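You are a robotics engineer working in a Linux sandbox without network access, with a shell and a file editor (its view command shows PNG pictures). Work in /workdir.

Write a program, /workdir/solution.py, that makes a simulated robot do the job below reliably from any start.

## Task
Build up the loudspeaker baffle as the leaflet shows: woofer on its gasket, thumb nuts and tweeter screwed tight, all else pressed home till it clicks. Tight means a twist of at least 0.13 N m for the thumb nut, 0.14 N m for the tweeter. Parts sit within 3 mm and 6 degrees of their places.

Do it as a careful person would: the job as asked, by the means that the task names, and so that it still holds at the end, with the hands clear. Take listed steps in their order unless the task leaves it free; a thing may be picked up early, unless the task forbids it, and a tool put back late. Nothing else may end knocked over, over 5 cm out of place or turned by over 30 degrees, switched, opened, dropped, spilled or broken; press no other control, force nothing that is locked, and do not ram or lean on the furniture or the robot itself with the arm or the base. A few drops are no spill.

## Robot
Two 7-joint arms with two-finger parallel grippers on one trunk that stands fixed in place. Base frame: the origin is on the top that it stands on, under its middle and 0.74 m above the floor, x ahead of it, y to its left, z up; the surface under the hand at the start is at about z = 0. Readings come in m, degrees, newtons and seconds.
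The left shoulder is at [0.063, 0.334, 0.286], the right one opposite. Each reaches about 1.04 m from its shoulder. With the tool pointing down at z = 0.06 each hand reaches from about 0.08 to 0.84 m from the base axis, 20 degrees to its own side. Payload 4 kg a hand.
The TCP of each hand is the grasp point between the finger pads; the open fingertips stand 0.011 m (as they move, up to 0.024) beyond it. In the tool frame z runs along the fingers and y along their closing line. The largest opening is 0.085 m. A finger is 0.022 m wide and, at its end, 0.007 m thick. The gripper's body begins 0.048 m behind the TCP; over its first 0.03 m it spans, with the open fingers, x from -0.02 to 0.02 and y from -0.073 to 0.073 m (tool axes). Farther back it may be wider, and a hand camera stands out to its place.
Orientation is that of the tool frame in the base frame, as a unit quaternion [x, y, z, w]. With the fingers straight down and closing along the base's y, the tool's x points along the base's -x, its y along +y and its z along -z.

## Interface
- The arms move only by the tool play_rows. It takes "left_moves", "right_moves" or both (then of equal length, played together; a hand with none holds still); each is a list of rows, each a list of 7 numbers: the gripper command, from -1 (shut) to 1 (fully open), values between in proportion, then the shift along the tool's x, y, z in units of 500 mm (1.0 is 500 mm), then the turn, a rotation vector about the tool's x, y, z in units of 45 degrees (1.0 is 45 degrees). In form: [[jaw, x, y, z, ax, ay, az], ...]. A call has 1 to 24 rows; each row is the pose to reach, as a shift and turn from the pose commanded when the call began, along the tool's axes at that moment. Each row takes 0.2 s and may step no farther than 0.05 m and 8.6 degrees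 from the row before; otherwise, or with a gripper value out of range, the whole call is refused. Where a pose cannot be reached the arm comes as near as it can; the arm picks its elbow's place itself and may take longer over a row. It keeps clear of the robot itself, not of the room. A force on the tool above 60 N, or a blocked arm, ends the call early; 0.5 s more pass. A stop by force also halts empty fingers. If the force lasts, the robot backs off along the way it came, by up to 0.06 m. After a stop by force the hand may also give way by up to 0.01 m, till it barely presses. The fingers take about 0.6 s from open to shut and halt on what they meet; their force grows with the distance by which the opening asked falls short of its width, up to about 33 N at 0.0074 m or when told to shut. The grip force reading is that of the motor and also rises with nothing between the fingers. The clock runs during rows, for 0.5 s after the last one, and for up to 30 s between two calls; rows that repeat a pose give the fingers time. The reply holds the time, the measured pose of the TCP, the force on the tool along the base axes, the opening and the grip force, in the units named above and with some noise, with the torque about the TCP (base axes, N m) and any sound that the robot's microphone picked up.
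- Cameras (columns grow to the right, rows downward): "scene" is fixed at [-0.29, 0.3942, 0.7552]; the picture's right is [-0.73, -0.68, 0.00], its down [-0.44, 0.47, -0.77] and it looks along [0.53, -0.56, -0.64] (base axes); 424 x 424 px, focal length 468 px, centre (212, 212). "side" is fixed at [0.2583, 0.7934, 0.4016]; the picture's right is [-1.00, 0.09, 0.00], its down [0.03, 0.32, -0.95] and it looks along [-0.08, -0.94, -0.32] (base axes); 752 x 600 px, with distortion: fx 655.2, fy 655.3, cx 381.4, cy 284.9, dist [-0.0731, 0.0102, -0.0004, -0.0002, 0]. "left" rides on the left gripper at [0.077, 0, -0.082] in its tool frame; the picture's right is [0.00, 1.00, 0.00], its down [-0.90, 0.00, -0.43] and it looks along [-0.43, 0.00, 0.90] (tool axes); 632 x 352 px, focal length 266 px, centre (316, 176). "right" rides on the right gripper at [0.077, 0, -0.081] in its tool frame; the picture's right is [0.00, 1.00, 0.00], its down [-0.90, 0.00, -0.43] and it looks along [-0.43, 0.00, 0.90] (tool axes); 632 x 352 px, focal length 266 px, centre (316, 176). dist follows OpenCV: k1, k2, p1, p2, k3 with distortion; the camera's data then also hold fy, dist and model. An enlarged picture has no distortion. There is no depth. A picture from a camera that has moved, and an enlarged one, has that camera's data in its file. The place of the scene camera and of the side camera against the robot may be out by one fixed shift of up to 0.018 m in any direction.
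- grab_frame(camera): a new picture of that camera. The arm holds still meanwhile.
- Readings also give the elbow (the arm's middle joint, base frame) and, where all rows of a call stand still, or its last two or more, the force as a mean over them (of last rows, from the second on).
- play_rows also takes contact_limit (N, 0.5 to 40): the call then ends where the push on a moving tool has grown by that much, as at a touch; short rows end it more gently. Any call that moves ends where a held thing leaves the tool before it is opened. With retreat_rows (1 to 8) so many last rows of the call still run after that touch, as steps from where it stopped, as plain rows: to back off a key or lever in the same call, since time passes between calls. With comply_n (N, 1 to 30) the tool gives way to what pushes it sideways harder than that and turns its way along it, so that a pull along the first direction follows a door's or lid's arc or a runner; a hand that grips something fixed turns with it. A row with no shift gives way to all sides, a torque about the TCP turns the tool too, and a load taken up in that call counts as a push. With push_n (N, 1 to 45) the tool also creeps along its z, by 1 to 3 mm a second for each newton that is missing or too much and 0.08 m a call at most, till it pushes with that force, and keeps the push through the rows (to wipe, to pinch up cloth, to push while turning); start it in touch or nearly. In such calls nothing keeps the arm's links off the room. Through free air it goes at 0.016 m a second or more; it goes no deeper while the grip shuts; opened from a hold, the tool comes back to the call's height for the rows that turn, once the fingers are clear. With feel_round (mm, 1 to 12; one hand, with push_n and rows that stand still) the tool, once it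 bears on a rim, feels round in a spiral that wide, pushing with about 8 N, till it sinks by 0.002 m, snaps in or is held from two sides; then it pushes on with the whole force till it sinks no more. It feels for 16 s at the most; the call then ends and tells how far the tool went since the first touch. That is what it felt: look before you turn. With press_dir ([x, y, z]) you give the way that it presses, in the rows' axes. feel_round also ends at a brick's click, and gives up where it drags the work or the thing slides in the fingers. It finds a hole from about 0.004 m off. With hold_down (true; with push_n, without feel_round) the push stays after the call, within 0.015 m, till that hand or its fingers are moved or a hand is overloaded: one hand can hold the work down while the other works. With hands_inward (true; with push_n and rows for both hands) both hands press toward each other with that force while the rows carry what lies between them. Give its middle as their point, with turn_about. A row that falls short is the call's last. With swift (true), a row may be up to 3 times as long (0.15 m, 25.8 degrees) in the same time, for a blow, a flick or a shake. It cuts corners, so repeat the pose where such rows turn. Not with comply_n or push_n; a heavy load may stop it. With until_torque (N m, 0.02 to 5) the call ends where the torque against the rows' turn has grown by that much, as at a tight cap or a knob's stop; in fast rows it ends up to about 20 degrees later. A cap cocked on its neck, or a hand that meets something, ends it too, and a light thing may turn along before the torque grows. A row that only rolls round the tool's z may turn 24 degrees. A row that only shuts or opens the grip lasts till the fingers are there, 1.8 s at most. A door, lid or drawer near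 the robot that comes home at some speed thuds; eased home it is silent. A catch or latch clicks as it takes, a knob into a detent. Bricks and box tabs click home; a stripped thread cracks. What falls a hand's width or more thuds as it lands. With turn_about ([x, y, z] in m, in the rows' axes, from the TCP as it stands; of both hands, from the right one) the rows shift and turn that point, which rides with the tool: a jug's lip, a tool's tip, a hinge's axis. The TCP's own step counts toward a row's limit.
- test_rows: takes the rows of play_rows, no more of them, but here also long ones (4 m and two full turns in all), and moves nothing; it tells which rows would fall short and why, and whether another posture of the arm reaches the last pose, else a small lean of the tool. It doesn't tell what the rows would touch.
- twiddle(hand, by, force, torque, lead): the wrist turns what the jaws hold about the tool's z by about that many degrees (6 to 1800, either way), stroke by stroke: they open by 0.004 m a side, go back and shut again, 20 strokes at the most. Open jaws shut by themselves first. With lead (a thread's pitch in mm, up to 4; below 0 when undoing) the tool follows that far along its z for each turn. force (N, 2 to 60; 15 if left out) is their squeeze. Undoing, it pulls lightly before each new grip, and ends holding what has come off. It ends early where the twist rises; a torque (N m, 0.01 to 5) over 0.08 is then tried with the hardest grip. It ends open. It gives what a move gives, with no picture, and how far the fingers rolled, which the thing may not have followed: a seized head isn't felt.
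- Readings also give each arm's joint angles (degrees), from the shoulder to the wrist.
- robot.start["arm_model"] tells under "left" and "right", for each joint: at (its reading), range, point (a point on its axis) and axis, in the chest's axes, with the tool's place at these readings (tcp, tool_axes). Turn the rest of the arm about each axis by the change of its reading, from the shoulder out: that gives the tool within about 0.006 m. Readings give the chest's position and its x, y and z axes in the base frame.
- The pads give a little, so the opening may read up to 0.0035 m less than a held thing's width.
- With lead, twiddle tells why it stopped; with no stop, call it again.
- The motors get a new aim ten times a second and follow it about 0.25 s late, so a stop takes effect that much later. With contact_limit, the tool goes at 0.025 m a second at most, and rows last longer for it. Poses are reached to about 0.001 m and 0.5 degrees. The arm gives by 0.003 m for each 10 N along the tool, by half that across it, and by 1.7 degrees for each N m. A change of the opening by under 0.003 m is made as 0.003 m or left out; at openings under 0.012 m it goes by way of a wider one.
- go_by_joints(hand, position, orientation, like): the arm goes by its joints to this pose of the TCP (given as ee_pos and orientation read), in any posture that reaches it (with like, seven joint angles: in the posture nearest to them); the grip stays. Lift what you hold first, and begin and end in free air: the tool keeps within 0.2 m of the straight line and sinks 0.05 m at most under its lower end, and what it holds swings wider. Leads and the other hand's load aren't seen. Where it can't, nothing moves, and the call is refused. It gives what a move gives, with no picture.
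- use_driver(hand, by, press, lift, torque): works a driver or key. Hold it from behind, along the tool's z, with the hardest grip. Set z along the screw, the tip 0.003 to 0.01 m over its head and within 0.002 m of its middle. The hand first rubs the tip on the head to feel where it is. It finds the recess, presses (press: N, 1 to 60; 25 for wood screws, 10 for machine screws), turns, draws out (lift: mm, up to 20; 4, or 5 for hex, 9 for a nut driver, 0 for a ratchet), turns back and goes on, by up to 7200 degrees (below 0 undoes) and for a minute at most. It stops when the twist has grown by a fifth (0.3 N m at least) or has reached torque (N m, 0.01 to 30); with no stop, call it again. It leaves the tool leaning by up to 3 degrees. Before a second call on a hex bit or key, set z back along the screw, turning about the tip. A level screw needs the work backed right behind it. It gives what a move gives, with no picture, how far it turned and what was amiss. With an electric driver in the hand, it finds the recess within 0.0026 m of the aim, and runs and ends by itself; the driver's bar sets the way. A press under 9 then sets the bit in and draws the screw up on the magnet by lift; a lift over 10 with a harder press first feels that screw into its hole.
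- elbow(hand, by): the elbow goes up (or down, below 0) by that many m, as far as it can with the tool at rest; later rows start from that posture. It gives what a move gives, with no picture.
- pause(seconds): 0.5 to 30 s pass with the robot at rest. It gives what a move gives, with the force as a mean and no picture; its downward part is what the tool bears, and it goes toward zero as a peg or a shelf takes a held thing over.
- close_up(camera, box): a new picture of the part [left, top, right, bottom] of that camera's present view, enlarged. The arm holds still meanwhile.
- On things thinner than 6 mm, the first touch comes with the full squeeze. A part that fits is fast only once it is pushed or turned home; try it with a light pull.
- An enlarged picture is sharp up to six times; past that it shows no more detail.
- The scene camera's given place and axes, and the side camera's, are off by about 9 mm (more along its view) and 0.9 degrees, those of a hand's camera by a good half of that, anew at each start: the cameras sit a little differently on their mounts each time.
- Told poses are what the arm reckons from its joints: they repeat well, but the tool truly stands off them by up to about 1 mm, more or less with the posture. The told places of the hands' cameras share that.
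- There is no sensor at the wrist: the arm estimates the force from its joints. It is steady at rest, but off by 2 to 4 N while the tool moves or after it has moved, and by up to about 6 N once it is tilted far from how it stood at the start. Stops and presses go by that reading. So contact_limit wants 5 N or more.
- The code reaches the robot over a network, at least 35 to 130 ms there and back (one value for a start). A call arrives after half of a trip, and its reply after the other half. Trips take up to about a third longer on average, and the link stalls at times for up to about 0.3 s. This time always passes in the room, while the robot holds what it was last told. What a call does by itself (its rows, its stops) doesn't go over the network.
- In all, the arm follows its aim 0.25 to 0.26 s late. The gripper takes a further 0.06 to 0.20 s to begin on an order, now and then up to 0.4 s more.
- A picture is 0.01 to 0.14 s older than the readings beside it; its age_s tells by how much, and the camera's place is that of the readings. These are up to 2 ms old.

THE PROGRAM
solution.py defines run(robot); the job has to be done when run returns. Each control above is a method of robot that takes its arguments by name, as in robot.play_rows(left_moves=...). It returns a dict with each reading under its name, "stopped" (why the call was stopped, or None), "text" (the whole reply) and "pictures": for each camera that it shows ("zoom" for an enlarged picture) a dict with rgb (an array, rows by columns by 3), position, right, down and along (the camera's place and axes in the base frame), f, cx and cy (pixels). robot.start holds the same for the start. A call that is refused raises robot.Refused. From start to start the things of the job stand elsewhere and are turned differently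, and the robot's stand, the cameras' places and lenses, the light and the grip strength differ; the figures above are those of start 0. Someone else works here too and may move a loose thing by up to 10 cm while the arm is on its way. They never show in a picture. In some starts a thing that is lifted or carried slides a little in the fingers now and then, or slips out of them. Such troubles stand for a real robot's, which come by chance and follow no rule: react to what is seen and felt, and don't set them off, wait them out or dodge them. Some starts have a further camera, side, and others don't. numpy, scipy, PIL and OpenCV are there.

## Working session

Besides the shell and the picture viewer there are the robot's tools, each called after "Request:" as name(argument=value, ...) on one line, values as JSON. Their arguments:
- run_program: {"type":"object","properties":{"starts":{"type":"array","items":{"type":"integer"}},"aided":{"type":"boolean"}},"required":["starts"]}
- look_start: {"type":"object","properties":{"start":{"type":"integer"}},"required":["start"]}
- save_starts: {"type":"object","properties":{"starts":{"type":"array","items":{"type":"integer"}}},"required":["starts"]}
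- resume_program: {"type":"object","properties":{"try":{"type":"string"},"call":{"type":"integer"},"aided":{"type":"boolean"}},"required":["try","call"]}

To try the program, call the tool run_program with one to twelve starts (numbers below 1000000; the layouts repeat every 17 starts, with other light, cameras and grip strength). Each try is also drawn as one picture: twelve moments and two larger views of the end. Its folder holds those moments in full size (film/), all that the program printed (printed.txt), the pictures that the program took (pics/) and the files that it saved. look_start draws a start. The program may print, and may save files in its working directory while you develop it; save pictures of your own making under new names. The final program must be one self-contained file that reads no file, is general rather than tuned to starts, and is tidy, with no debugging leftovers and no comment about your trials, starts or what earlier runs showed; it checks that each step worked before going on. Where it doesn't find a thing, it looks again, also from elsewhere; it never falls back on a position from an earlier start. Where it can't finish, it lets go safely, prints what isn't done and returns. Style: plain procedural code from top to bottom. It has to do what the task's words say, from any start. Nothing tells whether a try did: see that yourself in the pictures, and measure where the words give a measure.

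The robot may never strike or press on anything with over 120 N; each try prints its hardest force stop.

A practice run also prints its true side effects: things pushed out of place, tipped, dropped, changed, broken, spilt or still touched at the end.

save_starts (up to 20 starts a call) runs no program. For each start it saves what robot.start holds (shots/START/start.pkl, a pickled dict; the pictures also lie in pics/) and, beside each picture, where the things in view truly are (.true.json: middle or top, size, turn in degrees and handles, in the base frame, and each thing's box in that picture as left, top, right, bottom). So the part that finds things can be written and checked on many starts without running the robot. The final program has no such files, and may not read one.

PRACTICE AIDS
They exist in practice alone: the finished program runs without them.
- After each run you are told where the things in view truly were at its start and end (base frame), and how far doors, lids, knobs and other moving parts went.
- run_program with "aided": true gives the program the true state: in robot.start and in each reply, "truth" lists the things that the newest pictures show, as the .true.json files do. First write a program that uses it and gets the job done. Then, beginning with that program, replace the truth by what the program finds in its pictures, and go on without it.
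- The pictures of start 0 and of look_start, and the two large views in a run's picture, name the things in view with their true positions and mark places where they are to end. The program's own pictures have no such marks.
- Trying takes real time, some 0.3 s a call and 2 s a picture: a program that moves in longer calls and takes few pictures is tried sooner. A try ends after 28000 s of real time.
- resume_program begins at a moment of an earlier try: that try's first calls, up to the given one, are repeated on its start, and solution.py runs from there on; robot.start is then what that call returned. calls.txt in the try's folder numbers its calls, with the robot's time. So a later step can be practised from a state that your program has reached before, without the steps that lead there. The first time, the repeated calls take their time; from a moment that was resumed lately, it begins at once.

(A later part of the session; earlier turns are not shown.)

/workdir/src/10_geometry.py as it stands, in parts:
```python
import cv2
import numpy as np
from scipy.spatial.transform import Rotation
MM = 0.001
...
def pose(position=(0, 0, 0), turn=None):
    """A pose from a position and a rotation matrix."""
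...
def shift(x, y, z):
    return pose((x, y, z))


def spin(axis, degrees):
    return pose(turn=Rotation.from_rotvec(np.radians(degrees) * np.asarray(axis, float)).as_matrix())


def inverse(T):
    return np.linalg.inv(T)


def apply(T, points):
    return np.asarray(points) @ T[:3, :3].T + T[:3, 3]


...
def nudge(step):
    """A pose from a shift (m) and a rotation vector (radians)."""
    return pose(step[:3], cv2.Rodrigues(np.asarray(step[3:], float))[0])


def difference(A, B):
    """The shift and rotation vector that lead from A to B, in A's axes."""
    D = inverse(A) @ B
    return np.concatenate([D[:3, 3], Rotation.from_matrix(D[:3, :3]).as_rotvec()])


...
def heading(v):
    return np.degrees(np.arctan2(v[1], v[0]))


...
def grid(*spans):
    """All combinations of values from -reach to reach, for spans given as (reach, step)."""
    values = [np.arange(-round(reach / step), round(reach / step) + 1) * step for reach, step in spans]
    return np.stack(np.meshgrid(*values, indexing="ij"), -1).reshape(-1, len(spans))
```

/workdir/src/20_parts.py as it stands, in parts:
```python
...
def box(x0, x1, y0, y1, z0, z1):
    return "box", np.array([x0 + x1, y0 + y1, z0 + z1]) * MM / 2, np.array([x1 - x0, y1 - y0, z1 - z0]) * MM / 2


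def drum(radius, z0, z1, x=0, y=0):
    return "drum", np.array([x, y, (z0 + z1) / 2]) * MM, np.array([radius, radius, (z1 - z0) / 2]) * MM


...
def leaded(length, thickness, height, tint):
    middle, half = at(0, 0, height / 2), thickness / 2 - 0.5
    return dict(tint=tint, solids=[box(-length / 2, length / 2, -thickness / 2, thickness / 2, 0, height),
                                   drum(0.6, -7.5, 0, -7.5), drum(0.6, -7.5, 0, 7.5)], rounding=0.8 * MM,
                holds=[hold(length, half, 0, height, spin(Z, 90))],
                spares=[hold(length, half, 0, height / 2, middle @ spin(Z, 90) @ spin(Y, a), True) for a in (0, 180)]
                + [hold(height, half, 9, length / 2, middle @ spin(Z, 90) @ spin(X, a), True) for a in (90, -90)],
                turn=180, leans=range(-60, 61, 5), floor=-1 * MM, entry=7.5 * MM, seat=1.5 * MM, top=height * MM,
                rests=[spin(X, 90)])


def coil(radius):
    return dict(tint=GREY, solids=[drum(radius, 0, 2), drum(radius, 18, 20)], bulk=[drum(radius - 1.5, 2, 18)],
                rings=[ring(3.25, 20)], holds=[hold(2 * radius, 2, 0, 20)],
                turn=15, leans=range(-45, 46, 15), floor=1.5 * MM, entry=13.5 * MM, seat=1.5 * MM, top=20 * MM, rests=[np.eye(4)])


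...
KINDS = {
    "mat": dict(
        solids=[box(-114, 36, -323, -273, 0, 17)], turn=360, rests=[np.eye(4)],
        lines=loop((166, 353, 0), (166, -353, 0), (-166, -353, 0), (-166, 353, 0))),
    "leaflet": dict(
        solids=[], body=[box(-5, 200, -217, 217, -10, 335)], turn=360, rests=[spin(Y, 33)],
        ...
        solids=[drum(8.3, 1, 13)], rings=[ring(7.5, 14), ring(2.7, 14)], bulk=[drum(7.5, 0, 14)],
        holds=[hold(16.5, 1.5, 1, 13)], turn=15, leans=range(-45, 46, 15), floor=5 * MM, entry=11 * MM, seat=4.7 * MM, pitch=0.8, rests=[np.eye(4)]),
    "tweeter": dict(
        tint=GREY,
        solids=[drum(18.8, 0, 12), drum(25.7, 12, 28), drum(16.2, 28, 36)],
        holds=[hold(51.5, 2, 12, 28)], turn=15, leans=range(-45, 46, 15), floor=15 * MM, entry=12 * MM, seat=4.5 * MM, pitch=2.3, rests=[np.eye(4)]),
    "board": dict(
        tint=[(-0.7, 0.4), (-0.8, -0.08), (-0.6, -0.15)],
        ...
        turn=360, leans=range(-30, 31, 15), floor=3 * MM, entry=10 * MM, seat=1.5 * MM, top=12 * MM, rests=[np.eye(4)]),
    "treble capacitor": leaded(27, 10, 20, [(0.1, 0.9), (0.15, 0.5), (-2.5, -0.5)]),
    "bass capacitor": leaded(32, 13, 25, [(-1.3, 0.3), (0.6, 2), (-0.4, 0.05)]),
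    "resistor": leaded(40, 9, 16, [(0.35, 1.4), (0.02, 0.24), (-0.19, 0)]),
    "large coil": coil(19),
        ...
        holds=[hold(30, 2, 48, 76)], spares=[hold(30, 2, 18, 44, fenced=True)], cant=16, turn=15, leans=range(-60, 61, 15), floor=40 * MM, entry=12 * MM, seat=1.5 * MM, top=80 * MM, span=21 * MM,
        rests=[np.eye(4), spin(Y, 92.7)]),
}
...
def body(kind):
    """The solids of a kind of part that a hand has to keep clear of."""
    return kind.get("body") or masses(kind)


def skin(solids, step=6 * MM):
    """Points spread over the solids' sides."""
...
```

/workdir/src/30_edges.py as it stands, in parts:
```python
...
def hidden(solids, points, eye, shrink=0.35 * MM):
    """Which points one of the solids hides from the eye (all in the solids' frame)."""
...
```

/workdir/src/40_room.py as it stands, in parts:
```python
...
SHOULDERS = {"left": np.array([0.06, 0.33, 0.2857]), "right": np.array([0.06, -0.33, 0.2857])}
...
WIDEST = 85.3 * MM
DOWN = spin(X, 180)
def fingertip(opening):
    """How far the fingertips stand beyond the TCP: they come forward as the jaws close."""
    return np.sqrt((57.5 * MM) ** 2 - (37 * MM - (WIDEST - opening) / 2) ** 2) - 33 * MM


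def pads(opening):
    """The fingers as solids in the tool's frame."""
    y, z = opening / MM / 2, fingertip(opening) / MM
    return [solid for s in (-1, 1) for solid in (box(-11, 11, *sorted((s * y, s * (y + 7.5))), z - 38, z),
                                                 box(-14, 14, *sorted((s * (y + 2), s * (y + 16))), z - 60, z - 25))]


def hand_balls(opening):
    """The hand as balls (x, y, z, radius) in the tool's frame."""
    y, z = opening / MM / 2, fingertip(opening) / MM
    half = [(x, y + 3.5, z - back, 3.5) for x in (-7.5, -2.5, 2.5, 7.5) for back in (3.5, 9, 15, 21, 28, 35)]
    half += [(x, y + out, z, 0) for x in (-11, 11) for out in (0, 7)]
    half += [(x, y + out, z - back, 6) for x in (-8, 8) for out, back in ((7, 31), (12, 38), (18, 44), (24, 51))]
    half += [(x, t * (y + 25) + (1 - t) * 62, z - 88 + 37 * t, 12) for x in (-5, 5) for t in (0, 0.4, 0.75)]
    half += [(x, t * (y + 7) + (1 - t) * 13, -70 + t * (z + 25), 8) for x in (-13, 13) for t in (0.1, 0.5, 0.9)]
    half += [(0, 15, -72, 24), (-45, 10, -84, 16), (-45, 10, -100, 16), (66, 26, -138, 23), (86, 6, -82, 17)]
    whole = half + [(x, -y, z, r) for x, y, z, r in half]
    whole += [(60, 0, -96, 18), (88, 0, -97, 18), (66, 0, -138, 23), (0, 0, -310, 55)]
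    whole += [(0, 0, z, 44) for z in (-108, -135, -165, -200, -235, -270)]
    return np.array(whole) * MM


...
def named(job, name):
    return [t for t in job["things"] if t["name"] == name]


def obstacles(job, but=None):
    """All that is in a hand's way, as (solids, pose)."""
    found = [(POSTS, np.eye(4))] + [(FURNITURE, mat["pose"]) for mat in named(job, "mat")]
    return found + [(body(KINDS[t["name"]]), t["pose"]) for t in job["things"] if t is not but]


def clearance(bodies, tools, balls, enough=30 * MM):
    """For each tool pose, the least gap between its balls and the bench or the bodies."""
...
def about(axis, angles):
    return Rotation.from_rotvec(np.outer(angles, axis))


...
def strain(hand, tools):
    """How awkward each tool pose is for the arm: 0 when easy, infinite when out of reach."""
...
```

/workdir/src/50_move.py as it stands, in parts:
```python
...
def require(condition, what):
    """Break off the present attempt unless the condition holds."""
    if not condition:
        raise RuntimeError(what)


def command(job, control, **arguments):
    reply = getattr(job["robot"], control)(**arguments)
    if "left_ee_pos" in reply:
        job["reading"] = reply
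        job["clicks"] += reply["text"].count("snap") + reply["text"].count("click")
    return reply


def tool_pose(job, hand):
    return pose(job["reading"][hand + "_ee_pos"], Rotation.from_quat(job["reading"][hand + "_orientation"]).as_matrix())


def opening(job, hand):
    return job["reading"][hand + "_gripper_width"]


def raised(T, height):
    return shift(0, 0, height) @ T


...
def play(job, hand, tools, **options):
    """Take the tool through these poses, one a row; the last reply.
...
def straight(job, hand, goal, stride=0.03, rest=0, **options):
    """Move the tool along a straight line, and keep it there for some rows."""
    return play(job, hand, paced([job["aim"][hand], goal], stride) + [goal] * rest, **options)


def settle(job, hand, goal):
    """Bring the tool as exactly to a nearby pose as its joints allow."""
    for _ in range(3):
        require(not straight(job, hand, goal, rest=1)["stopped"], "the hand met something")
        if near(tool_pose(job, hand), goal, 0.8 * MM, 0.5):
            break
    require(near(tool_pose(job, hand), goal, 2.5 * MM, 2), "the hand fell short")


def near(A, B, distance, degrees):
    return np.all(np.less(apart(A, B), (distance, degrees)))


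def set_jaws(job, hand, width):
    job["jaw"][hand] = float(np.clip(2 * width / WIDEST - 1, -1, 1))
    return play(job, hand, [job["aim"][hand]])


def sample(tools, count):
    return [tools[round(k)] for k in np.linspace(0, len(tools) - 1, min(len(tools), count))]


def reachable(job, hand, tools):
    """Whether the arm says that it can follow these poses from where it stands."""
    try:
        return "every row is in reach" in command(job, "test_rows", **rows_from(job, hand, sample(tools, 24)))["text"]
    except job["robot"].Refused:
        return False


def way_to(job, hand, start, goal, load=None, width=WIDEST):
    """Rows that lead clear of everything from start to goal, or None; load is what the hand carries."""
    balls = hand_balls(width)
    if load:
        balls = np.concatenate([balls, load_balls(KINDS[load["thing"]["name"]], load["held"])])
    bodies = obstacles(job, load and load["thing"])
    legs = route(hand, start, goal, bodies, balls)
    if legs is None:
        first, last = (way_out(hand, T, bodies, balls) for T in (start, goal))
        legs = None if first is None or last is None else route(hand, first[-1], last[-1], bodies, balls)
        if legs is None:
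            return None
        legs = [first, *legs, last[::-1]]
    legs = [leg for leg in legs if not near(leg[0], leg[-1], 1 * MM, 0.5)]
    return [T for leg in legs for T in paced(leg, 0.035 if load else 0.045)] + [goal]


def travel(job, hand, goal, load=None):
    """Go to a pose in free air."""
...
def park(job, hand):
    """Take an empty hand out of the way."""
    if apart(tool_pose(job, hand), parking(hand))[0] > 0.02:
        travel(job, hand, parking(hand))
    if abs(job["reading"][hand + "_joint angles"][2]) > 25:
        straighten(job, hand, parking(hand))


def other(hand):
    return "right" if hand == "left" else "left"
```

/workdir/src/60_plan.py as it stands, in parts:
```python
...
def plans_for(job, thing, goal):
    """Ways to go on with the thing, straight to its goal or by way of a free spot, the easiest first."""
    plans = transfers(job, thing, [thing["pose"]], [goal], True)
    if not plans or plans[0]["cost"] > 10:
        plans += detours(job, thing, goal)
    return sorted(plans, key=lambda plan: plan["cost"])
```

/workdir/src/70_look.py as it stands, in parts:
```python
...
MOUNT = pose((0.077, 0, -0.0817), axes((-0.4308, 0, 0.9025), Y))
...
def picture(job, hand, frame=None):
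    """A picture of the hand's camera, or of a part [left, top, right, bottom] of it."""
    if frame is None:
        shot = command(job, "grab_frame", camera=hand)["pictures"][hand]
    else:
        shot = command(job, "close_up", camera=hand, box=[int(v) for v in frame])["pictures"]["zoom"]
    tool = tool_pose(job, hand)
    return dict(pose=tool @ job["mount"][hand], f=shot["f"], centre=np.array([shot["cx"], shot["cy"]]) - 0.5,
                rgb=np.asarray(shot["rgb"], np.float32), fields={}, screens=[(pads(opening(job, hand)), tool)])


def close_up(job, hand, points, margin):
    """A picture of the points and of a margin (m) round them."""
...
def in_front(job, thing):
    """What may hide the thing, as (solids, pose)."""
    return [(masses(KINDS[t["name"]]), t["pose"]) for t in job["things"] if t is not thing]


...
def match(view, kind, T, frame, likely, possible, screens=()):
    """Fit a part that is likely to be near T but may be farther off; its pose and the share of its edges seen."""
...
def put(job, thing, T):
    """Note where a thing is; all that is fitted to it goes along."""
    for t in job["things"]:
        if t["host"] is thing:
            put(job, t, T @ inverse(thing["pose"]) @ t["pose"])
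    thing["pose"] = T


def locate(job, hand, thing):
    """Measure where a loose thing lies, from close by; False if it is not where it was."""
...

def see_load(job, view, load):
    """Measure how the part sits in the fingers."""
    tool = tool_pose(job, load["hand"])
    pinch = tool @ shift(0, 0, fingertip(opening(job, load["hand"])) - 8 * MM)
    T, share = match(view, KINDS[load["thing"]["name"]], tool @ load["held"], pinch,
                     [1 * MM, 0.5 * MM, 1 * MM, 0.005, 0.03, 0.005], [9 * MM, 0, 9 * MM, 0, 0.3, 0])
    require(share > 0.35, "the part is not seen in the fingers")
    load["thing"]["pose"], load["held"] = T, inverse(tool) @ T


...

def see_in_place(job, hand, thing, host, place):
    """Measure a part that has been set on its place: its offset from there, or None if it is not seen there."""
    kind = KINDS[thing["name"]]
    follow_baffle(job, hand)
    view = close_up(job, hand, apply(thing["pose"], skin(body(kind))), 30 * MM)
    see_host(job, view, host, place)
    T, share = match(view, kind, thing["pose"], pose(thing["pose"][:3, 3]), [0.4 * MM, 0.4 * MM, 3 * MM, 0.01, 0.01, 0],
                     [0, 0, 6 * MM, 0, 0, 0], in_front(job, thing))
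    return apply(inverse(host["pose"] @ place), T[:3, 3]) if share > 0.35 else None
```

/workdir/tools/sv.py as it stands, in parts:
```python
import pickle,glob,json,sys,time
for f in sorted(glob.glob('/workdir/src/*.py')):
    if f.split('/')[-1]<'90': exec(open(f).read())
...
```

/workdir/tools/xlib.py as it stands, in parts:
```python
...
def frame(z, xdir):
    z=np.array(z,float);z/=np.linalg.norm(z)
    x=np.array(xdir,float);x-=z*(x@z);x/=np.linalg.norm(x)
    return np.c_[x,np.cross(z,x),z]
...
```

```bash
cd /workdir; cp -r src src_bak_$(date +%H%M); python - <<'EOF'
import re
def sub(f, a, b, n=1):
    p='/workdir/src/'+f; s=open(p).read()
    assert s.count(a)>=1, (f,a)
    open(p,'w').write(s.replace(a,b,n))

# parts
sub('20_parts.py','drum(0.6, -7.5, 0, -7.5), drum(0.6, -7.5, 0, 7.5)], rounding=0.8 * MM,','drum(0.8, -8, 0, -7.5), drum(0.8, -8, 0, 7.5)], rounding=0.8 * MM,')
sub('20_parts.py','''floor=-1 * MM, entry=7.5 * MM, seat=1.5 * MM, top=height * MM,
                rests=[spin(X, 90)])''','''floor=-1 * MM, entry=8 * MM, seat=0, top=height * MM,
                rests=[spin(X, 90)], falls=[spin(Y, 90), spin(X, 180)])''')
sub('20_parts.py','top=20 * MM, rests=[np.eye(4)])','top=20 * MM,\n                rests=[np.eye(4)], falls=[spin(X, 90)])')
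sub('20_parts.py','seat=4.7 * MM, pitch=0.8, rests=[np.eye(4)]),','seat=4.7 * MM,\n        top=14 * MM, pitch=0.8, rests=[np.eye(4)], falls=[spin(X, 90)]),')
sub('20_parts.py','seat=4.5 * MM, pitch=2.3, rests=[np.eye(4)]),','seat=4.5 * MM,\n        top=36 * MM, pitch=2.3, rests=[np.eye(4)]),')
sub('20_parts.py','rests=[np.eye(4), spin(Y, 92.7)]),','rests=[np.eye(4), spin(Y, 92.7)], falls=[spin(X, 180)]),')
for n in ('treble capacitor','bass capacitor','resistor'):
    p='/workdir/src/20_parts.py'; s=open(p).read()
    s=re.sub(r'(\("%s", "board", at\(.*?\)), "press"\)'%n, r'\1, "plug")', s); open(p,'w').write(s)

# room
sub('40_room.py','def hand_balls(opening):','''def hand_solids(opening):
    """The whole hand, with some air round it, as solids in the tool's frame."""
    return pads(opening) + [box(-62, 106, -80, 80, -165, -45), drum(58, -340, -165)]


def hand_balls(opening):''')

# move
sub('50_move.py','''        job["clicks"] += reply["text"].count("snap") + reply["text"].count("click")''','''        for sound in re.findall("snap|click|pop", reply["text"].partition("heard:")[2]):
            job["clicked"] = sound != "pop"''')
sub('10_geometry.py','import cv2\n','import re\n\nimport cv2\n')
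sub('50_move.py','''    bodies = obstacles(job, load and load["thing"])
''','''    bodies = obstacles(job, load and load["thing"])
    if job["load"] and job["load"]["hand"] != hand:
        bodies.append(whole_hand(job, other(hand)))
''')
sub('50_move.py','def raised(T, height):','''def whole_hand(job, hand):
    return hand_solids(opening(job, hand)), tool_pose(job, hand)


def raised(T, height):''')
sub('50_move.py','''def settle(job, hand, goal):
    """Bring the tool as exactly to a nearby pose as its joints allow."""
    for _ in range(3):
        require(not straight(job, hand, goal, rest=1)["stopped"], "the hand met something")
        if near(tool_pose(job, hand), goal, 0.8 * MM, 0.5):''','''def settle(job, hand, goal, within=0.8 * MM):
    """Bring the tool as exactly to a nearby pose as its joints allow."""
    for _ in range(4):
        require(not straight(job, hand, goal, rest=1)["stopped"], "the hand met something")
        if near(tool_pose(job, hand), goal, within, 0.5):''')

# look
sub('70_look.py','''screens=[(pads(opening(job, hand)), tool)])''','''
                screens=[(pads(opening(job, hand)), tool), whole_hand(job, other(hand))])''')
sub('70_look.py','fields={}, \n','fields={},\n')
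s=open('/workdir/src/70_look.py').read()
i=s.index('def see_load(');j=s.index('def see_in_place(')
s=s[:i]+'''def see_load(job, view, likely=(1 * MM, 0.5 * MM, 1 * MM, 0.005, 0.03, 0.005)):
    """Measure how the load sits in the fingers; False if it is not seen there."""
    load = job["load"]
    tool = tool_pose(job, load["hand"])
    pinch = tool @ shift(0, 0, fingertip(opening(job, load["hand"])) - 8 * MM)
    T, share = match(view, KINDS[load["thing"]["name"]], tool @ load["held"], pinch, likely,
                     [9 * MM, 0, 9 * MM, 0, 0.3, 0], in_front(job, load["thing"]))
    if share > 0.35:
        load["thing"]["pose"], load["held"] = T, inverse(tool) @ T
    return share > 0.35


def match_host(job, view, host, place):
    return match(view, KINDS[host["name"]], host["pose"], pose((host["pose"] @ place)[:3, 3]),
                 [1.5 * MM, 1.5 * MM, 0.7 * MM, 0, 0, 0.005], [7 * MM, 7 * MM, 0, 0, 0, 0.08], in_front(job, host))


def see_host(job, view, host, place):
    """Measure where the thing is that takes a part; False if it is not where it was."""
    T, share = match_host(job, view, host, place)
    if share > 0.35:
        root = host["host"] or host
        put(job, root, T @ inverse(host["pose"]) @ root["pose"])
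    return share > 0.35


def see_load_from_side(job, view, host, place):
    """Measure the load in a picture of the other hand, whose camera is first placed by what it sees of the host."""
    T, share = match_host(job, view, host, place)
    view["pose"] = host["pose"] @ inverse(T) @ view["pose"]
    return share > 0.35 and see_load(job, view, (1.5 * MM, 0, 1.5 * MM, 0, 0.05, 0))


def side_views(job, hand, marks):
    """Tool poses from which the hand's camera sees marks by the other hand's fingers from the side, the best first."""
    spot, worker = marks.mean(0), whole_hand(job, other(hand))
    samples = grid((180, 15), (8, 8), (90, 30), (15, 15), (0.03, 0.03)) + (0, 36, 0, 15, 0.22)
    bearing, rise, roll, lean = np.radians(samples[:, :4].T)
    rays = (about(Z, bearing) * about(Y, -rise)).apply(X)
    tools = np.tile(np.eye(4), (len(samples), 1, 1))
    tools[:, :3, :3] = (about(Z, bearing) * about(Y, lean) * about(Z, roll)).as_matrix() @ DOWN[:3, :3]
    eyes = spot + rays * samples[:, 4:]
    tools[:, :3, 3] = eyes - tools[:, :3, :3] @ MOUNT[:3, 3]
    seen = np.einsum("ni,nij->nj", -rays, tools[:, :3, :3] @ MOUNT[:3, :3])
    sideways = np.abs(rays @ worker[1][:3, 1])
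    costs = strain(hand, tools) + 2 / np.maximum(sideways, 0.01) + 10 * samples[:, 4] + 0.3 * np.abs(roll) + lean
    good = np.flatnonzero((np.abs(seen[:, :2]) < (0.9, 0.45) * seen[:, 2:]).all(1) & (sideways > 0.4) & np.isfinite(costs))
    good = good[clearance(obstacles(job) + [worker], tools[good], hand_balls(WIDEST)) > 20 * MM]
    screens = in_front(job, job["load"]["thing"]) + [worker]
    for k in good:
        covered = [hidden(solids, apply(inverse(T), marks), apply(inverse(T), eyes[k]))
                   for solids, T in screens + [(pads(WIDEST), tools[k])]]
        costs[k] += 8 * np.any(covered, axis=0).mean()
    return tools[good[np.argsort(costs[good])]]


def watch(job, place):
    """Bring the free hand to where it sees the load's underside and its place from the side; False if it cannot."""
    hand, kind = other(job["load"]["hand"]), KINDS[job["load"]["thing"]["name"]]
    points = skin(body(kind), 4 * MM)
    points = points[points[:, 2] < 3 * MM]
    marks = apply(raised(place, kind["entry"] + 4 * MM), points)
    for tool in side_views(job, hand, marks)[:40:2]:
        way = way_to(job, hand, job["aim"][hand], tool)
        if way and reachable(job, hand, way):
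            job["jaw"][hand] = 1.0
            travel(job, hand, tool)
            return True
    return False


'''+s[j:]
open('/workdir/src/70_look.py','w').write(s)
EOF
cat > /workdir/src/80_work.py <<'EOF'


# ---------------------------------------------------------------- taking a part and setting it down

def note_exit(job, hand, gap, away):
    """Before the hand goes into a tight place, note how it gets out: the opening, the direction and the height."""
    job["exit"][hand] = gap, away, job["aim"][hand][2, 3]


def back_out(job, hand):
    _, away, height = job["exit"].pop(hand)
    goal = pose(away * max(height - job["aim"][hand][2, 3], 0) / away[2]) @ job["aim"][hand]
    require(not straight(job, hand, goal, 0.02)["stopped"], "the hand was stopped as it drew back")
    if not near(tool_pose(job, hand), goal, 3 * MM, 2):
        settle(job, hand, goal)


def let_go(job, hand):
    set_jaws(job, hand, job["exit"][hand][0])
    job["load"] = None
    back_out(job, hand)


def holds(job, load):
    return -4.5 * MM < opening(job, load["hand"]) - load["width"] < 2 * MM


def forget(job, thing, place):
    """The thing is not where it was thought to be; it has to be looked for round that place."""
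    job["things"] = [t for t in job["things"] if t is not thing]
    job["hint"] = np.array([place[0], place[1], 0])


def workable(job, thing, plan):
    """Whether there are clear ways for a plan, and the arm says that it can go them."""
    hand, grip, kind = plan["hand"], plan["grip"], KINDS[thing["name"]]
    grasp, end = plan["start"] @ grip, plan["end"] @ grip
    above, over = pose(plan["taking"][1]) @ grasp, raised(end, kind["entry"] + 10 * MM)
    there = way_to(job, hand, job["aim"][hand], above)
    onward = there and way_to(job, hand, above, over, dict(thing=thing, held=inverse(grip)), plan["width"])
    if not onward:
        return False
    park(job, other(hand))
    tools = sample(there, 10) + [grasp, above] + sample(onward, 10) + [end, pose(plan["leaving"][1]) @ end]
    return reachable(job, hand, tools)


def choose(job, name, goal, tried):
    """The loose part of that name that is easiest to bring to the goal, and the plan for it."""
    loose = [t for t in named(job, name) if not t["host"]]
    require(loose, "no %s is to be seen" % name)
    options = [(plan["cost"] + 4 * sum(near(plan["start"] @ plan["grip"], T, 0.03, 20) for T in tried), t, plan)
               for t in loose for plan in plans_for(job, t, goal)]
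    options.sort(key=lambda option: option[0])
    for _ in range(2):
        for _, thing, plan in options[:25]:
            if workable(job, thing, plan):
                return thing, plan
        for hand in SHOULDERS:
            park(job, hand)
    require(False, "no way to take the " + name)


def take(job, thing, plan):
    """Pick the thing up; it is the job's load from then on."""
    hand, (gap, away) = plan["hand"], plan["taking"]
    thing["pose"] = plan["start"]
    job["jaw"][hand] = 1.0
    travel(job, hand, pose(away) @ thing["pose"] @ plan["grip"])
    if not locate(job, hand, thing):
        forget(job, thing, thing["pose"][:3, 3])
        require(False, "the part is not where it was")
    goal = thing["pose"] @ plan["grip"]
    note_exit(job, hand, gap, away)
    set_jaws(job, hand, gap)
    settle(job, hand, pose(0.8 * away) @ goal)
    require(not straight(job, hand, goal, contact_limit=7)["stopped"], "the fingers met something")
    set_jaws(job, hand, 0)
    held = nudge(difference(tool_pose(job, hand), goal) * (1, 0, 1, 0, 1, 0)) @ inverse(plan["grip"])
    job["load"] = dict(plan, thing=thing, held=held, start=thing["pose"])
    require(holds(job, job["load"]), "the fingers did not get the part")
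    back_out(job, hand)


def has_room(job, tool):
    """Whether the hand with the load can stand so."""
    load = job["load"]
    room = clearance(obstacles(job, load["thing"]), tool[None], hand_balls(load["width"]))[0]
    return room > -3.5 * MM and np.isfinite(strain(load["hand"], tool[None])[0])


def look_at_load(job, hand, *places):
    """An enlarged picture of the load and of the places where it is to go."""
    load = job["load"]
    load["thing"]["pose"] = tool_pose(job, load["hand"]) @ load["held"]
    points = skin(body(KINDS[load["thing"]["name"]]))
    return close_up(job, hand, np.concatenate([apply(T, points) for T in (load["thing"]["pose"], *places)]), 25 * MM)


def set_down(job, end, ground, leaving):
    """Lay the load on the bench, in the given pose or as near to it as the grip allows."""
    load = job["load"]
    hand, (gap, away) = load["hand"], leaving
    travel(job, hand, pose(away) @ end @ load["grip"], load)
    note_exit(job, hand, gap, away)
    see_load(job, look_at_load(job, hand))
    goal = end @ inverse(load["held"])
    goal = goal if has_room(job, goal) else end @ load["grip"]
    straight(job, hand, pose(0.8 * away) @ goal)
    if not straight(job, hand, raised(goal, 6 * MM), contact_limit=6)["stopped"]:
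        straight(job, hand, raised(goal, -6 * MM), 1 * MM, contact_limit=5)
    load["thing"].update(pose=end, ground=ground)
    let_go(job, hand)


def recover(job):
    """After a broken-off attempt, get back to empty hands in free air."""
    load = job["load"]
    if load and holds(job, load):
        park(job, other(load["hand"]))
        if load["hand"] in job["exit"]:
            back_out(job, load["hand"])
        set_down(job, load["start"], load["thing"]["ground"], load["taking"])
    elif load:
        forget(job, load["thing"], tool_pose(job, load["hand"])[:3, 3])
        park(job, other(load["hand"]))
        job["load"] = None
    for hand in list(job["exit"]):
        let_go(job, hand)


# ---------------------------------------------------------------- fitting a part

def line_up(job, host, place, watched):
    """Hold the load just over its place, by sight; the tool's pose with the part right home."""
    load = job["load"]
    hand, kind = load["hand"], KINDS[load["thing"]["name"]]
    goal = host["pose"] @ place @ inverse(load["held"])
    for _ in range(3):
        settle(job, hand, raised(goal, kind["entry"] + 5 * MM))
        view = look_at_load(job, hand, host["pose"] @ place)
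        require(watched or see_load(job, view), "the part is not seen in the fingers")
        job["baffle_lost"] = not see_host(job, view, host, place)
        require(not job["baffle_lost"], "its place is not seen")
        if watched:
            side = look_at_load(job, other(hand), host["pose"] @ place)
            require(see_load_from_side(job, side, host, place) or see_load(job, view), "the part is not seen in the fingers")
        before, goal = goal, host["pose"] @ place @ inverse(load["held"])
        require(has_room(job, goal), "the part has shifted too far in the fingers")
        if near(before, goal, 1.5 * MM, 1.5):
            break
    return goal


def lower(job, hand, goal, kind):
    """Lower the load gently; how far over the goal it comes to bear."""
    settle(job, hand, raised(goal, kind["entry"] + 1.5 * MM), 0.5 * MM)
    straight(job, hand, raised(goal, -1 * MM), (kind["entry"] + 3 * MM) / 18, contact_limit=5)
    return tool_pose(job, hand)[2, 3] - goal[2, 3]


def push_down(job, hand, goal, force, **options):
    """Push straight down with a force; how far over the goal the tool is then."""
    tool = job["aim"][hand]
    play(job, hand, [tool] * 6, push_n=force, press_dir=(-tool[2, :3]).tolist(), **options)
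    return tool_pose(job, hand)[2, 3] - goal[2, 3]


def feel_in(job, hand, goal, kind):
    """Lower the load till it sits in its place, feeling round for the way in; False if it does not."""
    enough = kind["seat"] + 2.5 * MM
    return lower(job, hand, goal, kind) < enough or push_down(job, hand, goal, 10, feel_round=3) < enough


def plug_in(job, hand, goal, kind):
    """Push the load's legs into their holes till it clicks; False if it does not."""
    if lower(job, hand, goal, kind) > kind["entry"] + 2 * MM:
        return False
    for force, sunk in ((9, -1 * MM), (14, 1.7 * MM), (20, 2.5 * MM), (27, 0)):
        if job["clicked"] or push_down(job, hand, goal, force) > kind["entry"] - sunk:
            break
    return job["clicked"]


def set_in(job, host, place, how):
    """Bring the load to its place and let go of it there."""
    load = job["load"]
    hand, thing = load["hand"], load["thing"]
    kind = KINDS[thing["name"]]
    place = place @ spin(Z, heading((inverse(host["pose"] @ place) @ load["end"])[:2, 0]))
    travel(job, hand, raised(load["end"], kind["entry"] + 10 * MM) @ inverse(load["held"]), load)
    note_exit(job, hand, load["leaving"][0], Z)
    thing["pose"] = tool_pose(job, hand) @ load["held"]
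    leaning = tool_pose(job, hand)[2, 2] > -np.cos(np.radians(20))
    watched = (leaning or how == "plug") and watch(job, host["pose"] @ place)
    for _ in range(5):
        if (plug_in if how == "plug" else feel_in)(job, hand, line_up(job, host, place, watched), kind):
            job["exit"][hand] = *load["leaving"], job["aim"][hand][2, 3] + load["leaving"][1][2]
            thing.update(pose=raised(host["pose"] @ place, kind["seat"]), host=host)
            set_jaws(job, hand, load["leaving"][0])
            load["width"] = np.inf
            park(job, other(hand))
            return let_go(job, hand)
        straight(job, hand, raised(job["aim"][hand], kind["entry"]), 4 * MM)
    require(False, "the part does not go in")
EOF
echo done
```

```text
done
```

```bash
cd /workdir; for r in 009_start3 007_start0; do echo == $r; grep -E "STEP|fit baffle|twiddle" runs/$r/log.txt | cut -c1-200 | head -40; done
```

```text
== 009_start3
=== STEP 0 gasket
   fit baffle 0.59 moved [0.4, -0.4, 0.1] [0.0, 0.0, 0.0] at [322.4, -40.4, 0.1]
   fit baffle 0.60 moved [0.3, -0.4, 0.1] [0.0, 0.0, -0.4] at [322.4, -40.4, 0.1]
   fit baffle 0.96 moved [0.1, 0.5, 0.1] [0.0, 0.0, 0.1] at [322.7, -39.9, 0.2]
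=== STEP 1 woofer
   fit baffle 0.99 moved [-0.3, 0.6, 0.1] [0.0, 0.0, 0.0] at [322.5, -39.3, 0.1]
   fit baffle 0.95 moved [0.0, 0.2, 0.0] [0.0, 0.0, -0.0] at [322.5, -39.2, 0.2]
=== STEP 2 nut
   fit baffle 0.97 moved [0.0, -0.7, -0.0] [0.0, 0.0, -0.0] at [322.5, -39.8, -0.0]
60 twiddle l  {'by': 1800, 'force': 15, 'torque': 0.2, 'lead': 0.8} t=149.7 p=[274.6, 88.4, 56.2] F=[0.3, 0.2, -0.4] w=24.9 j=[5, 51, -67, 127, 65, 52, 160] fingers rolled: 950.0 | strokes: 6
61 twiddle l  {'by': 1800, 'force': 15, 'torque': 0.2, 'lead': 0.8} t=219.1 p=[274.1, 88.8, 54.7] F=[-1.8, 0.9, -0.6] w=24.9 j=[6, 50, -65, 128, 66, 50, 159] fingers rolled: 900.0 | strokes: 6
62 twiddle l  {'by': 1800, 'force': 15, 'torque': 0.2, 'lead': 0.8} t=257.4 p=[273.7, 89.3, 54.2] F=[0.1, 0.7, -1.6] w=24.9 j=[14, 40, -51, 128, 57, 38, 100] fingers rolled: 336.0 | strokes: 4 | stopp
   fit baffle 0.87 moved [-0.7, 2.5, -0.0] [0.0, 0.0, -0.1] at [321.4, -37.5, -0.1]
=== STEP 6 tweeter
   fit baffle 0.85 moved [-0.1, -0.1, 0.1] [0.0, 0.0, -0.0] at [321.4, -37.6, 0.1]
86 twiddle r  {'by': 1800, 'force': 15, 'torque': 0.2, 'lead': 3.0} t=302.9 p=[320.6, -66.9, 48.7] F=[0.1, -0.6, 1.3] w=64.7 j=[7, 41, -36, 120, 16, 28, 74] fingers rolled: 2.0 | strokes: 2 | stopped:
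   fit baffle 0.90 moved [-0.3, 0.1, 0.1] [0.0, 0.0, -0.2] at [321.2, -37.6, 0.2]
=== STEP 7 board
   fit baffle 0.87 moved [-0.0, -0.5, 0.1] [0.0, 0.0, 0.1] at [321.0, -38.0, 0.1]
   fit baffle 0.90 moved [0.3, -0.5, 0.0] [0.0, 0.0, -0.1] at [321.4, -38.6, 0.1]
=== STEP 8 treble capacitor
   fit baffle 0.76 moved [0.2, 1.1, -0.0] [0.0, 0.0, 0.3] at [320.6, -37.9, 1.0]
   fit baffle 0.77 moved [0.2, 1.2, -0.0] [0.0, 0.0, 0.4] at [320.4, -37.8, 1.0]
=== STEP 9 bass capacitor
=== STEP 10 resistor
   fit baffle 0.65 moved [-0.7, 0.4, 0.0] [0.0, 0.0, 1.5] at [319.5, -39.8, -0.3]
   fit baffle 0.90 moved [0.4, 0.5, 0.1] [0.0, 0.0, 0.5] at [317.1, -39.8, -0.2]
=== STEP 11 large coil
   fit baffle 1.00 moved [0.1, 0.3, 0.0] [0.0, 0.0, -0.0] at [316.6, -39.3, -0.0]
=== STEP 12 small coil
   fit baffle 0.88 moved [0.1, -0.2, 0.0] [0.0, 0.0, -0.0] at [317.2, -39.7, 0.0]
=== STEP 13 tube
   fit baffle 0.94 moved [0.3, 0.5, -0.1] [0.0, 0.0, 0.0] at [317.4, -39.2, -0.1]
   fit baffle 0.89 moved [-0.1, -0.2, -0.0] [0.0, 0.0, 0.1] at [317.3, -39.5, -0.1]
=== STEP 14 tube
   fit baffle 0.71 moved [-1.2, -0.7, -0.1] [0.0, 0.0, -0.0] at [316.1, -40.2, -0.1]
   fit baffle 0.85 moved [0.1, 0.4, -0.0] [0.0, 0.0, 0.2] at [316.3, -40.7, -0.0]
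   fit baffle 0.92 moved [-0.3, 0.2, -0.0] [0.0, 0.0, 0.1] at [316.0, -40.5, -0.1]
   fit baffle 0.92 moved [-0.4, -0.2, -0.1] [0.0, 0.0, 0.2] at [315.6, -40.5, -0.1]
== 007_start0
=== STEP 0 gasket
   fit baffle 0.68 moved [0.2, 0.7, 0.1] [0.0, 0.0, -0.0] at [389.1, -98.3, 0.1]
   fit baffle 0.66 moved [0.3, -0.1, 0.0] [0.0, 0.0, 0.0] at [389.5, -98.4, 0.1]
=== STEP 1 woofer
=== STEP 2 nut
   fit baffle 0.94 moved [0.0, -0.0, -0.0] [0.0, 0.0, -0.1] at [389.3, -98.5, 0.1]
   fit baffle 0.91 moved [-0.0, 0.1, 0.0] [0.0, 0.0, 0.1] at [389.4, -98.4, 0.1]
   fit baffle 0.92 moved [-0.2, -0.1, -0.0] [0.0, 0.0, -0.0] at [389.1, -98.5, 0.1]
82 twiddle l  {'by': 1800, 'force': 15, 'torque': 0.2, 'lead': 1.0} t=183.1 p=[346.8, 30.8, 56.1] F=[-0.2, -1.2, 0.2] w=26.0 j=[8, 55, -63, 110, 60, 57, 162] fingers rolled: 1010.0 | strokes: 6
84 twiddle l  {'by': 1800, 'force': 15, 'torque': 0.2, 'lead': 1.0} t=253.1 p=[346.9, 32.0, 55.0] F=[-0.4, -0.5, 0.4] w=25.6 j=[9, 54, -61, 111, 60, 55, 162] fingers rolled: 900.0 | strokes: 6
86 twiddle l  {'by': 1800, 'force': 15, 'torque': 0.2, 'lead': 1.0} t=290.7 p=[347.3, 32.0, 54.1] F=[-1.0, -0.7, -1.0] w=26.0 j=[20, 43, -39, 111, 41, 42, 78] fingers rolled: 303.0 | strokes: 4 | stop
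=== STEP 3 nut
   fit baffle 0.53 moved [-1.2, -0.2, 0.0] [0.0, 0.0, -0.1] at [387.9, -98.6, 0.1]
   fit baffle 0.58 moved [-0.2, -0.2, -0.0] [0.0, 0.0, -0.1] at [387.7, -98.7, 0.1]
   fit baffle 0.48 moved [-0.3, 0.2, 0.0] [0.0, 0.0, -0.1] at [387.4, -98.4, 0.1]
121 twiddle l  {'by': 1800, 'force': 15, 'torque': 0.2, 'lead': 1.0} t=396.0 p=[435.8, -67.8, 55.2] F=[-0.8, 0.7, 1.1] w=26.0 j=[21, 60, -52, 82, 49, 63, 161] fingers rolled: 990.0 | strokes: 6
123 twiddle l  {'by': 1800, 'force': 15, 'torque': 0.2, 'lead': 1.0} t=465.8 p=[436.5, -67.4, 52.9] F=[-0.3, 0.7, -0.1] w=26.0 j=[21, 60, -52, 82, 50, 63, 160] fingers rolled: 900.0 | strokes: 6
125 twiddle l  {'by': 1800, 'force': 15, 'torque': 0.2, 'lead': 1.0} t=503.5 p=[437.1, -67.1, 52.2] F=[-0.7, -0.1, 0.5] w=24.8 j=[30, 52, -31, 83, 32, 54, 80] fingers rolled: 310.0 | strokes: 4 | stop
=== STEP 4 nut
=== STEP 5 nut
=== STEP 6 tweeter
=== STEP 7 board
   fit baffle 0.12 moved [0.4, 0.3, -0.0] [0.0, 0.0, -0.0] at [387.8, -98.1, 0.1]
=== STEP 8 treble capacitor
=== STEP 9 bass capacitor
=== STEP 10 resistor
=== STEP 11 large coil
=== STEP 12 small coil
=== STEP 13 tube
=== STEP 14 tube
```

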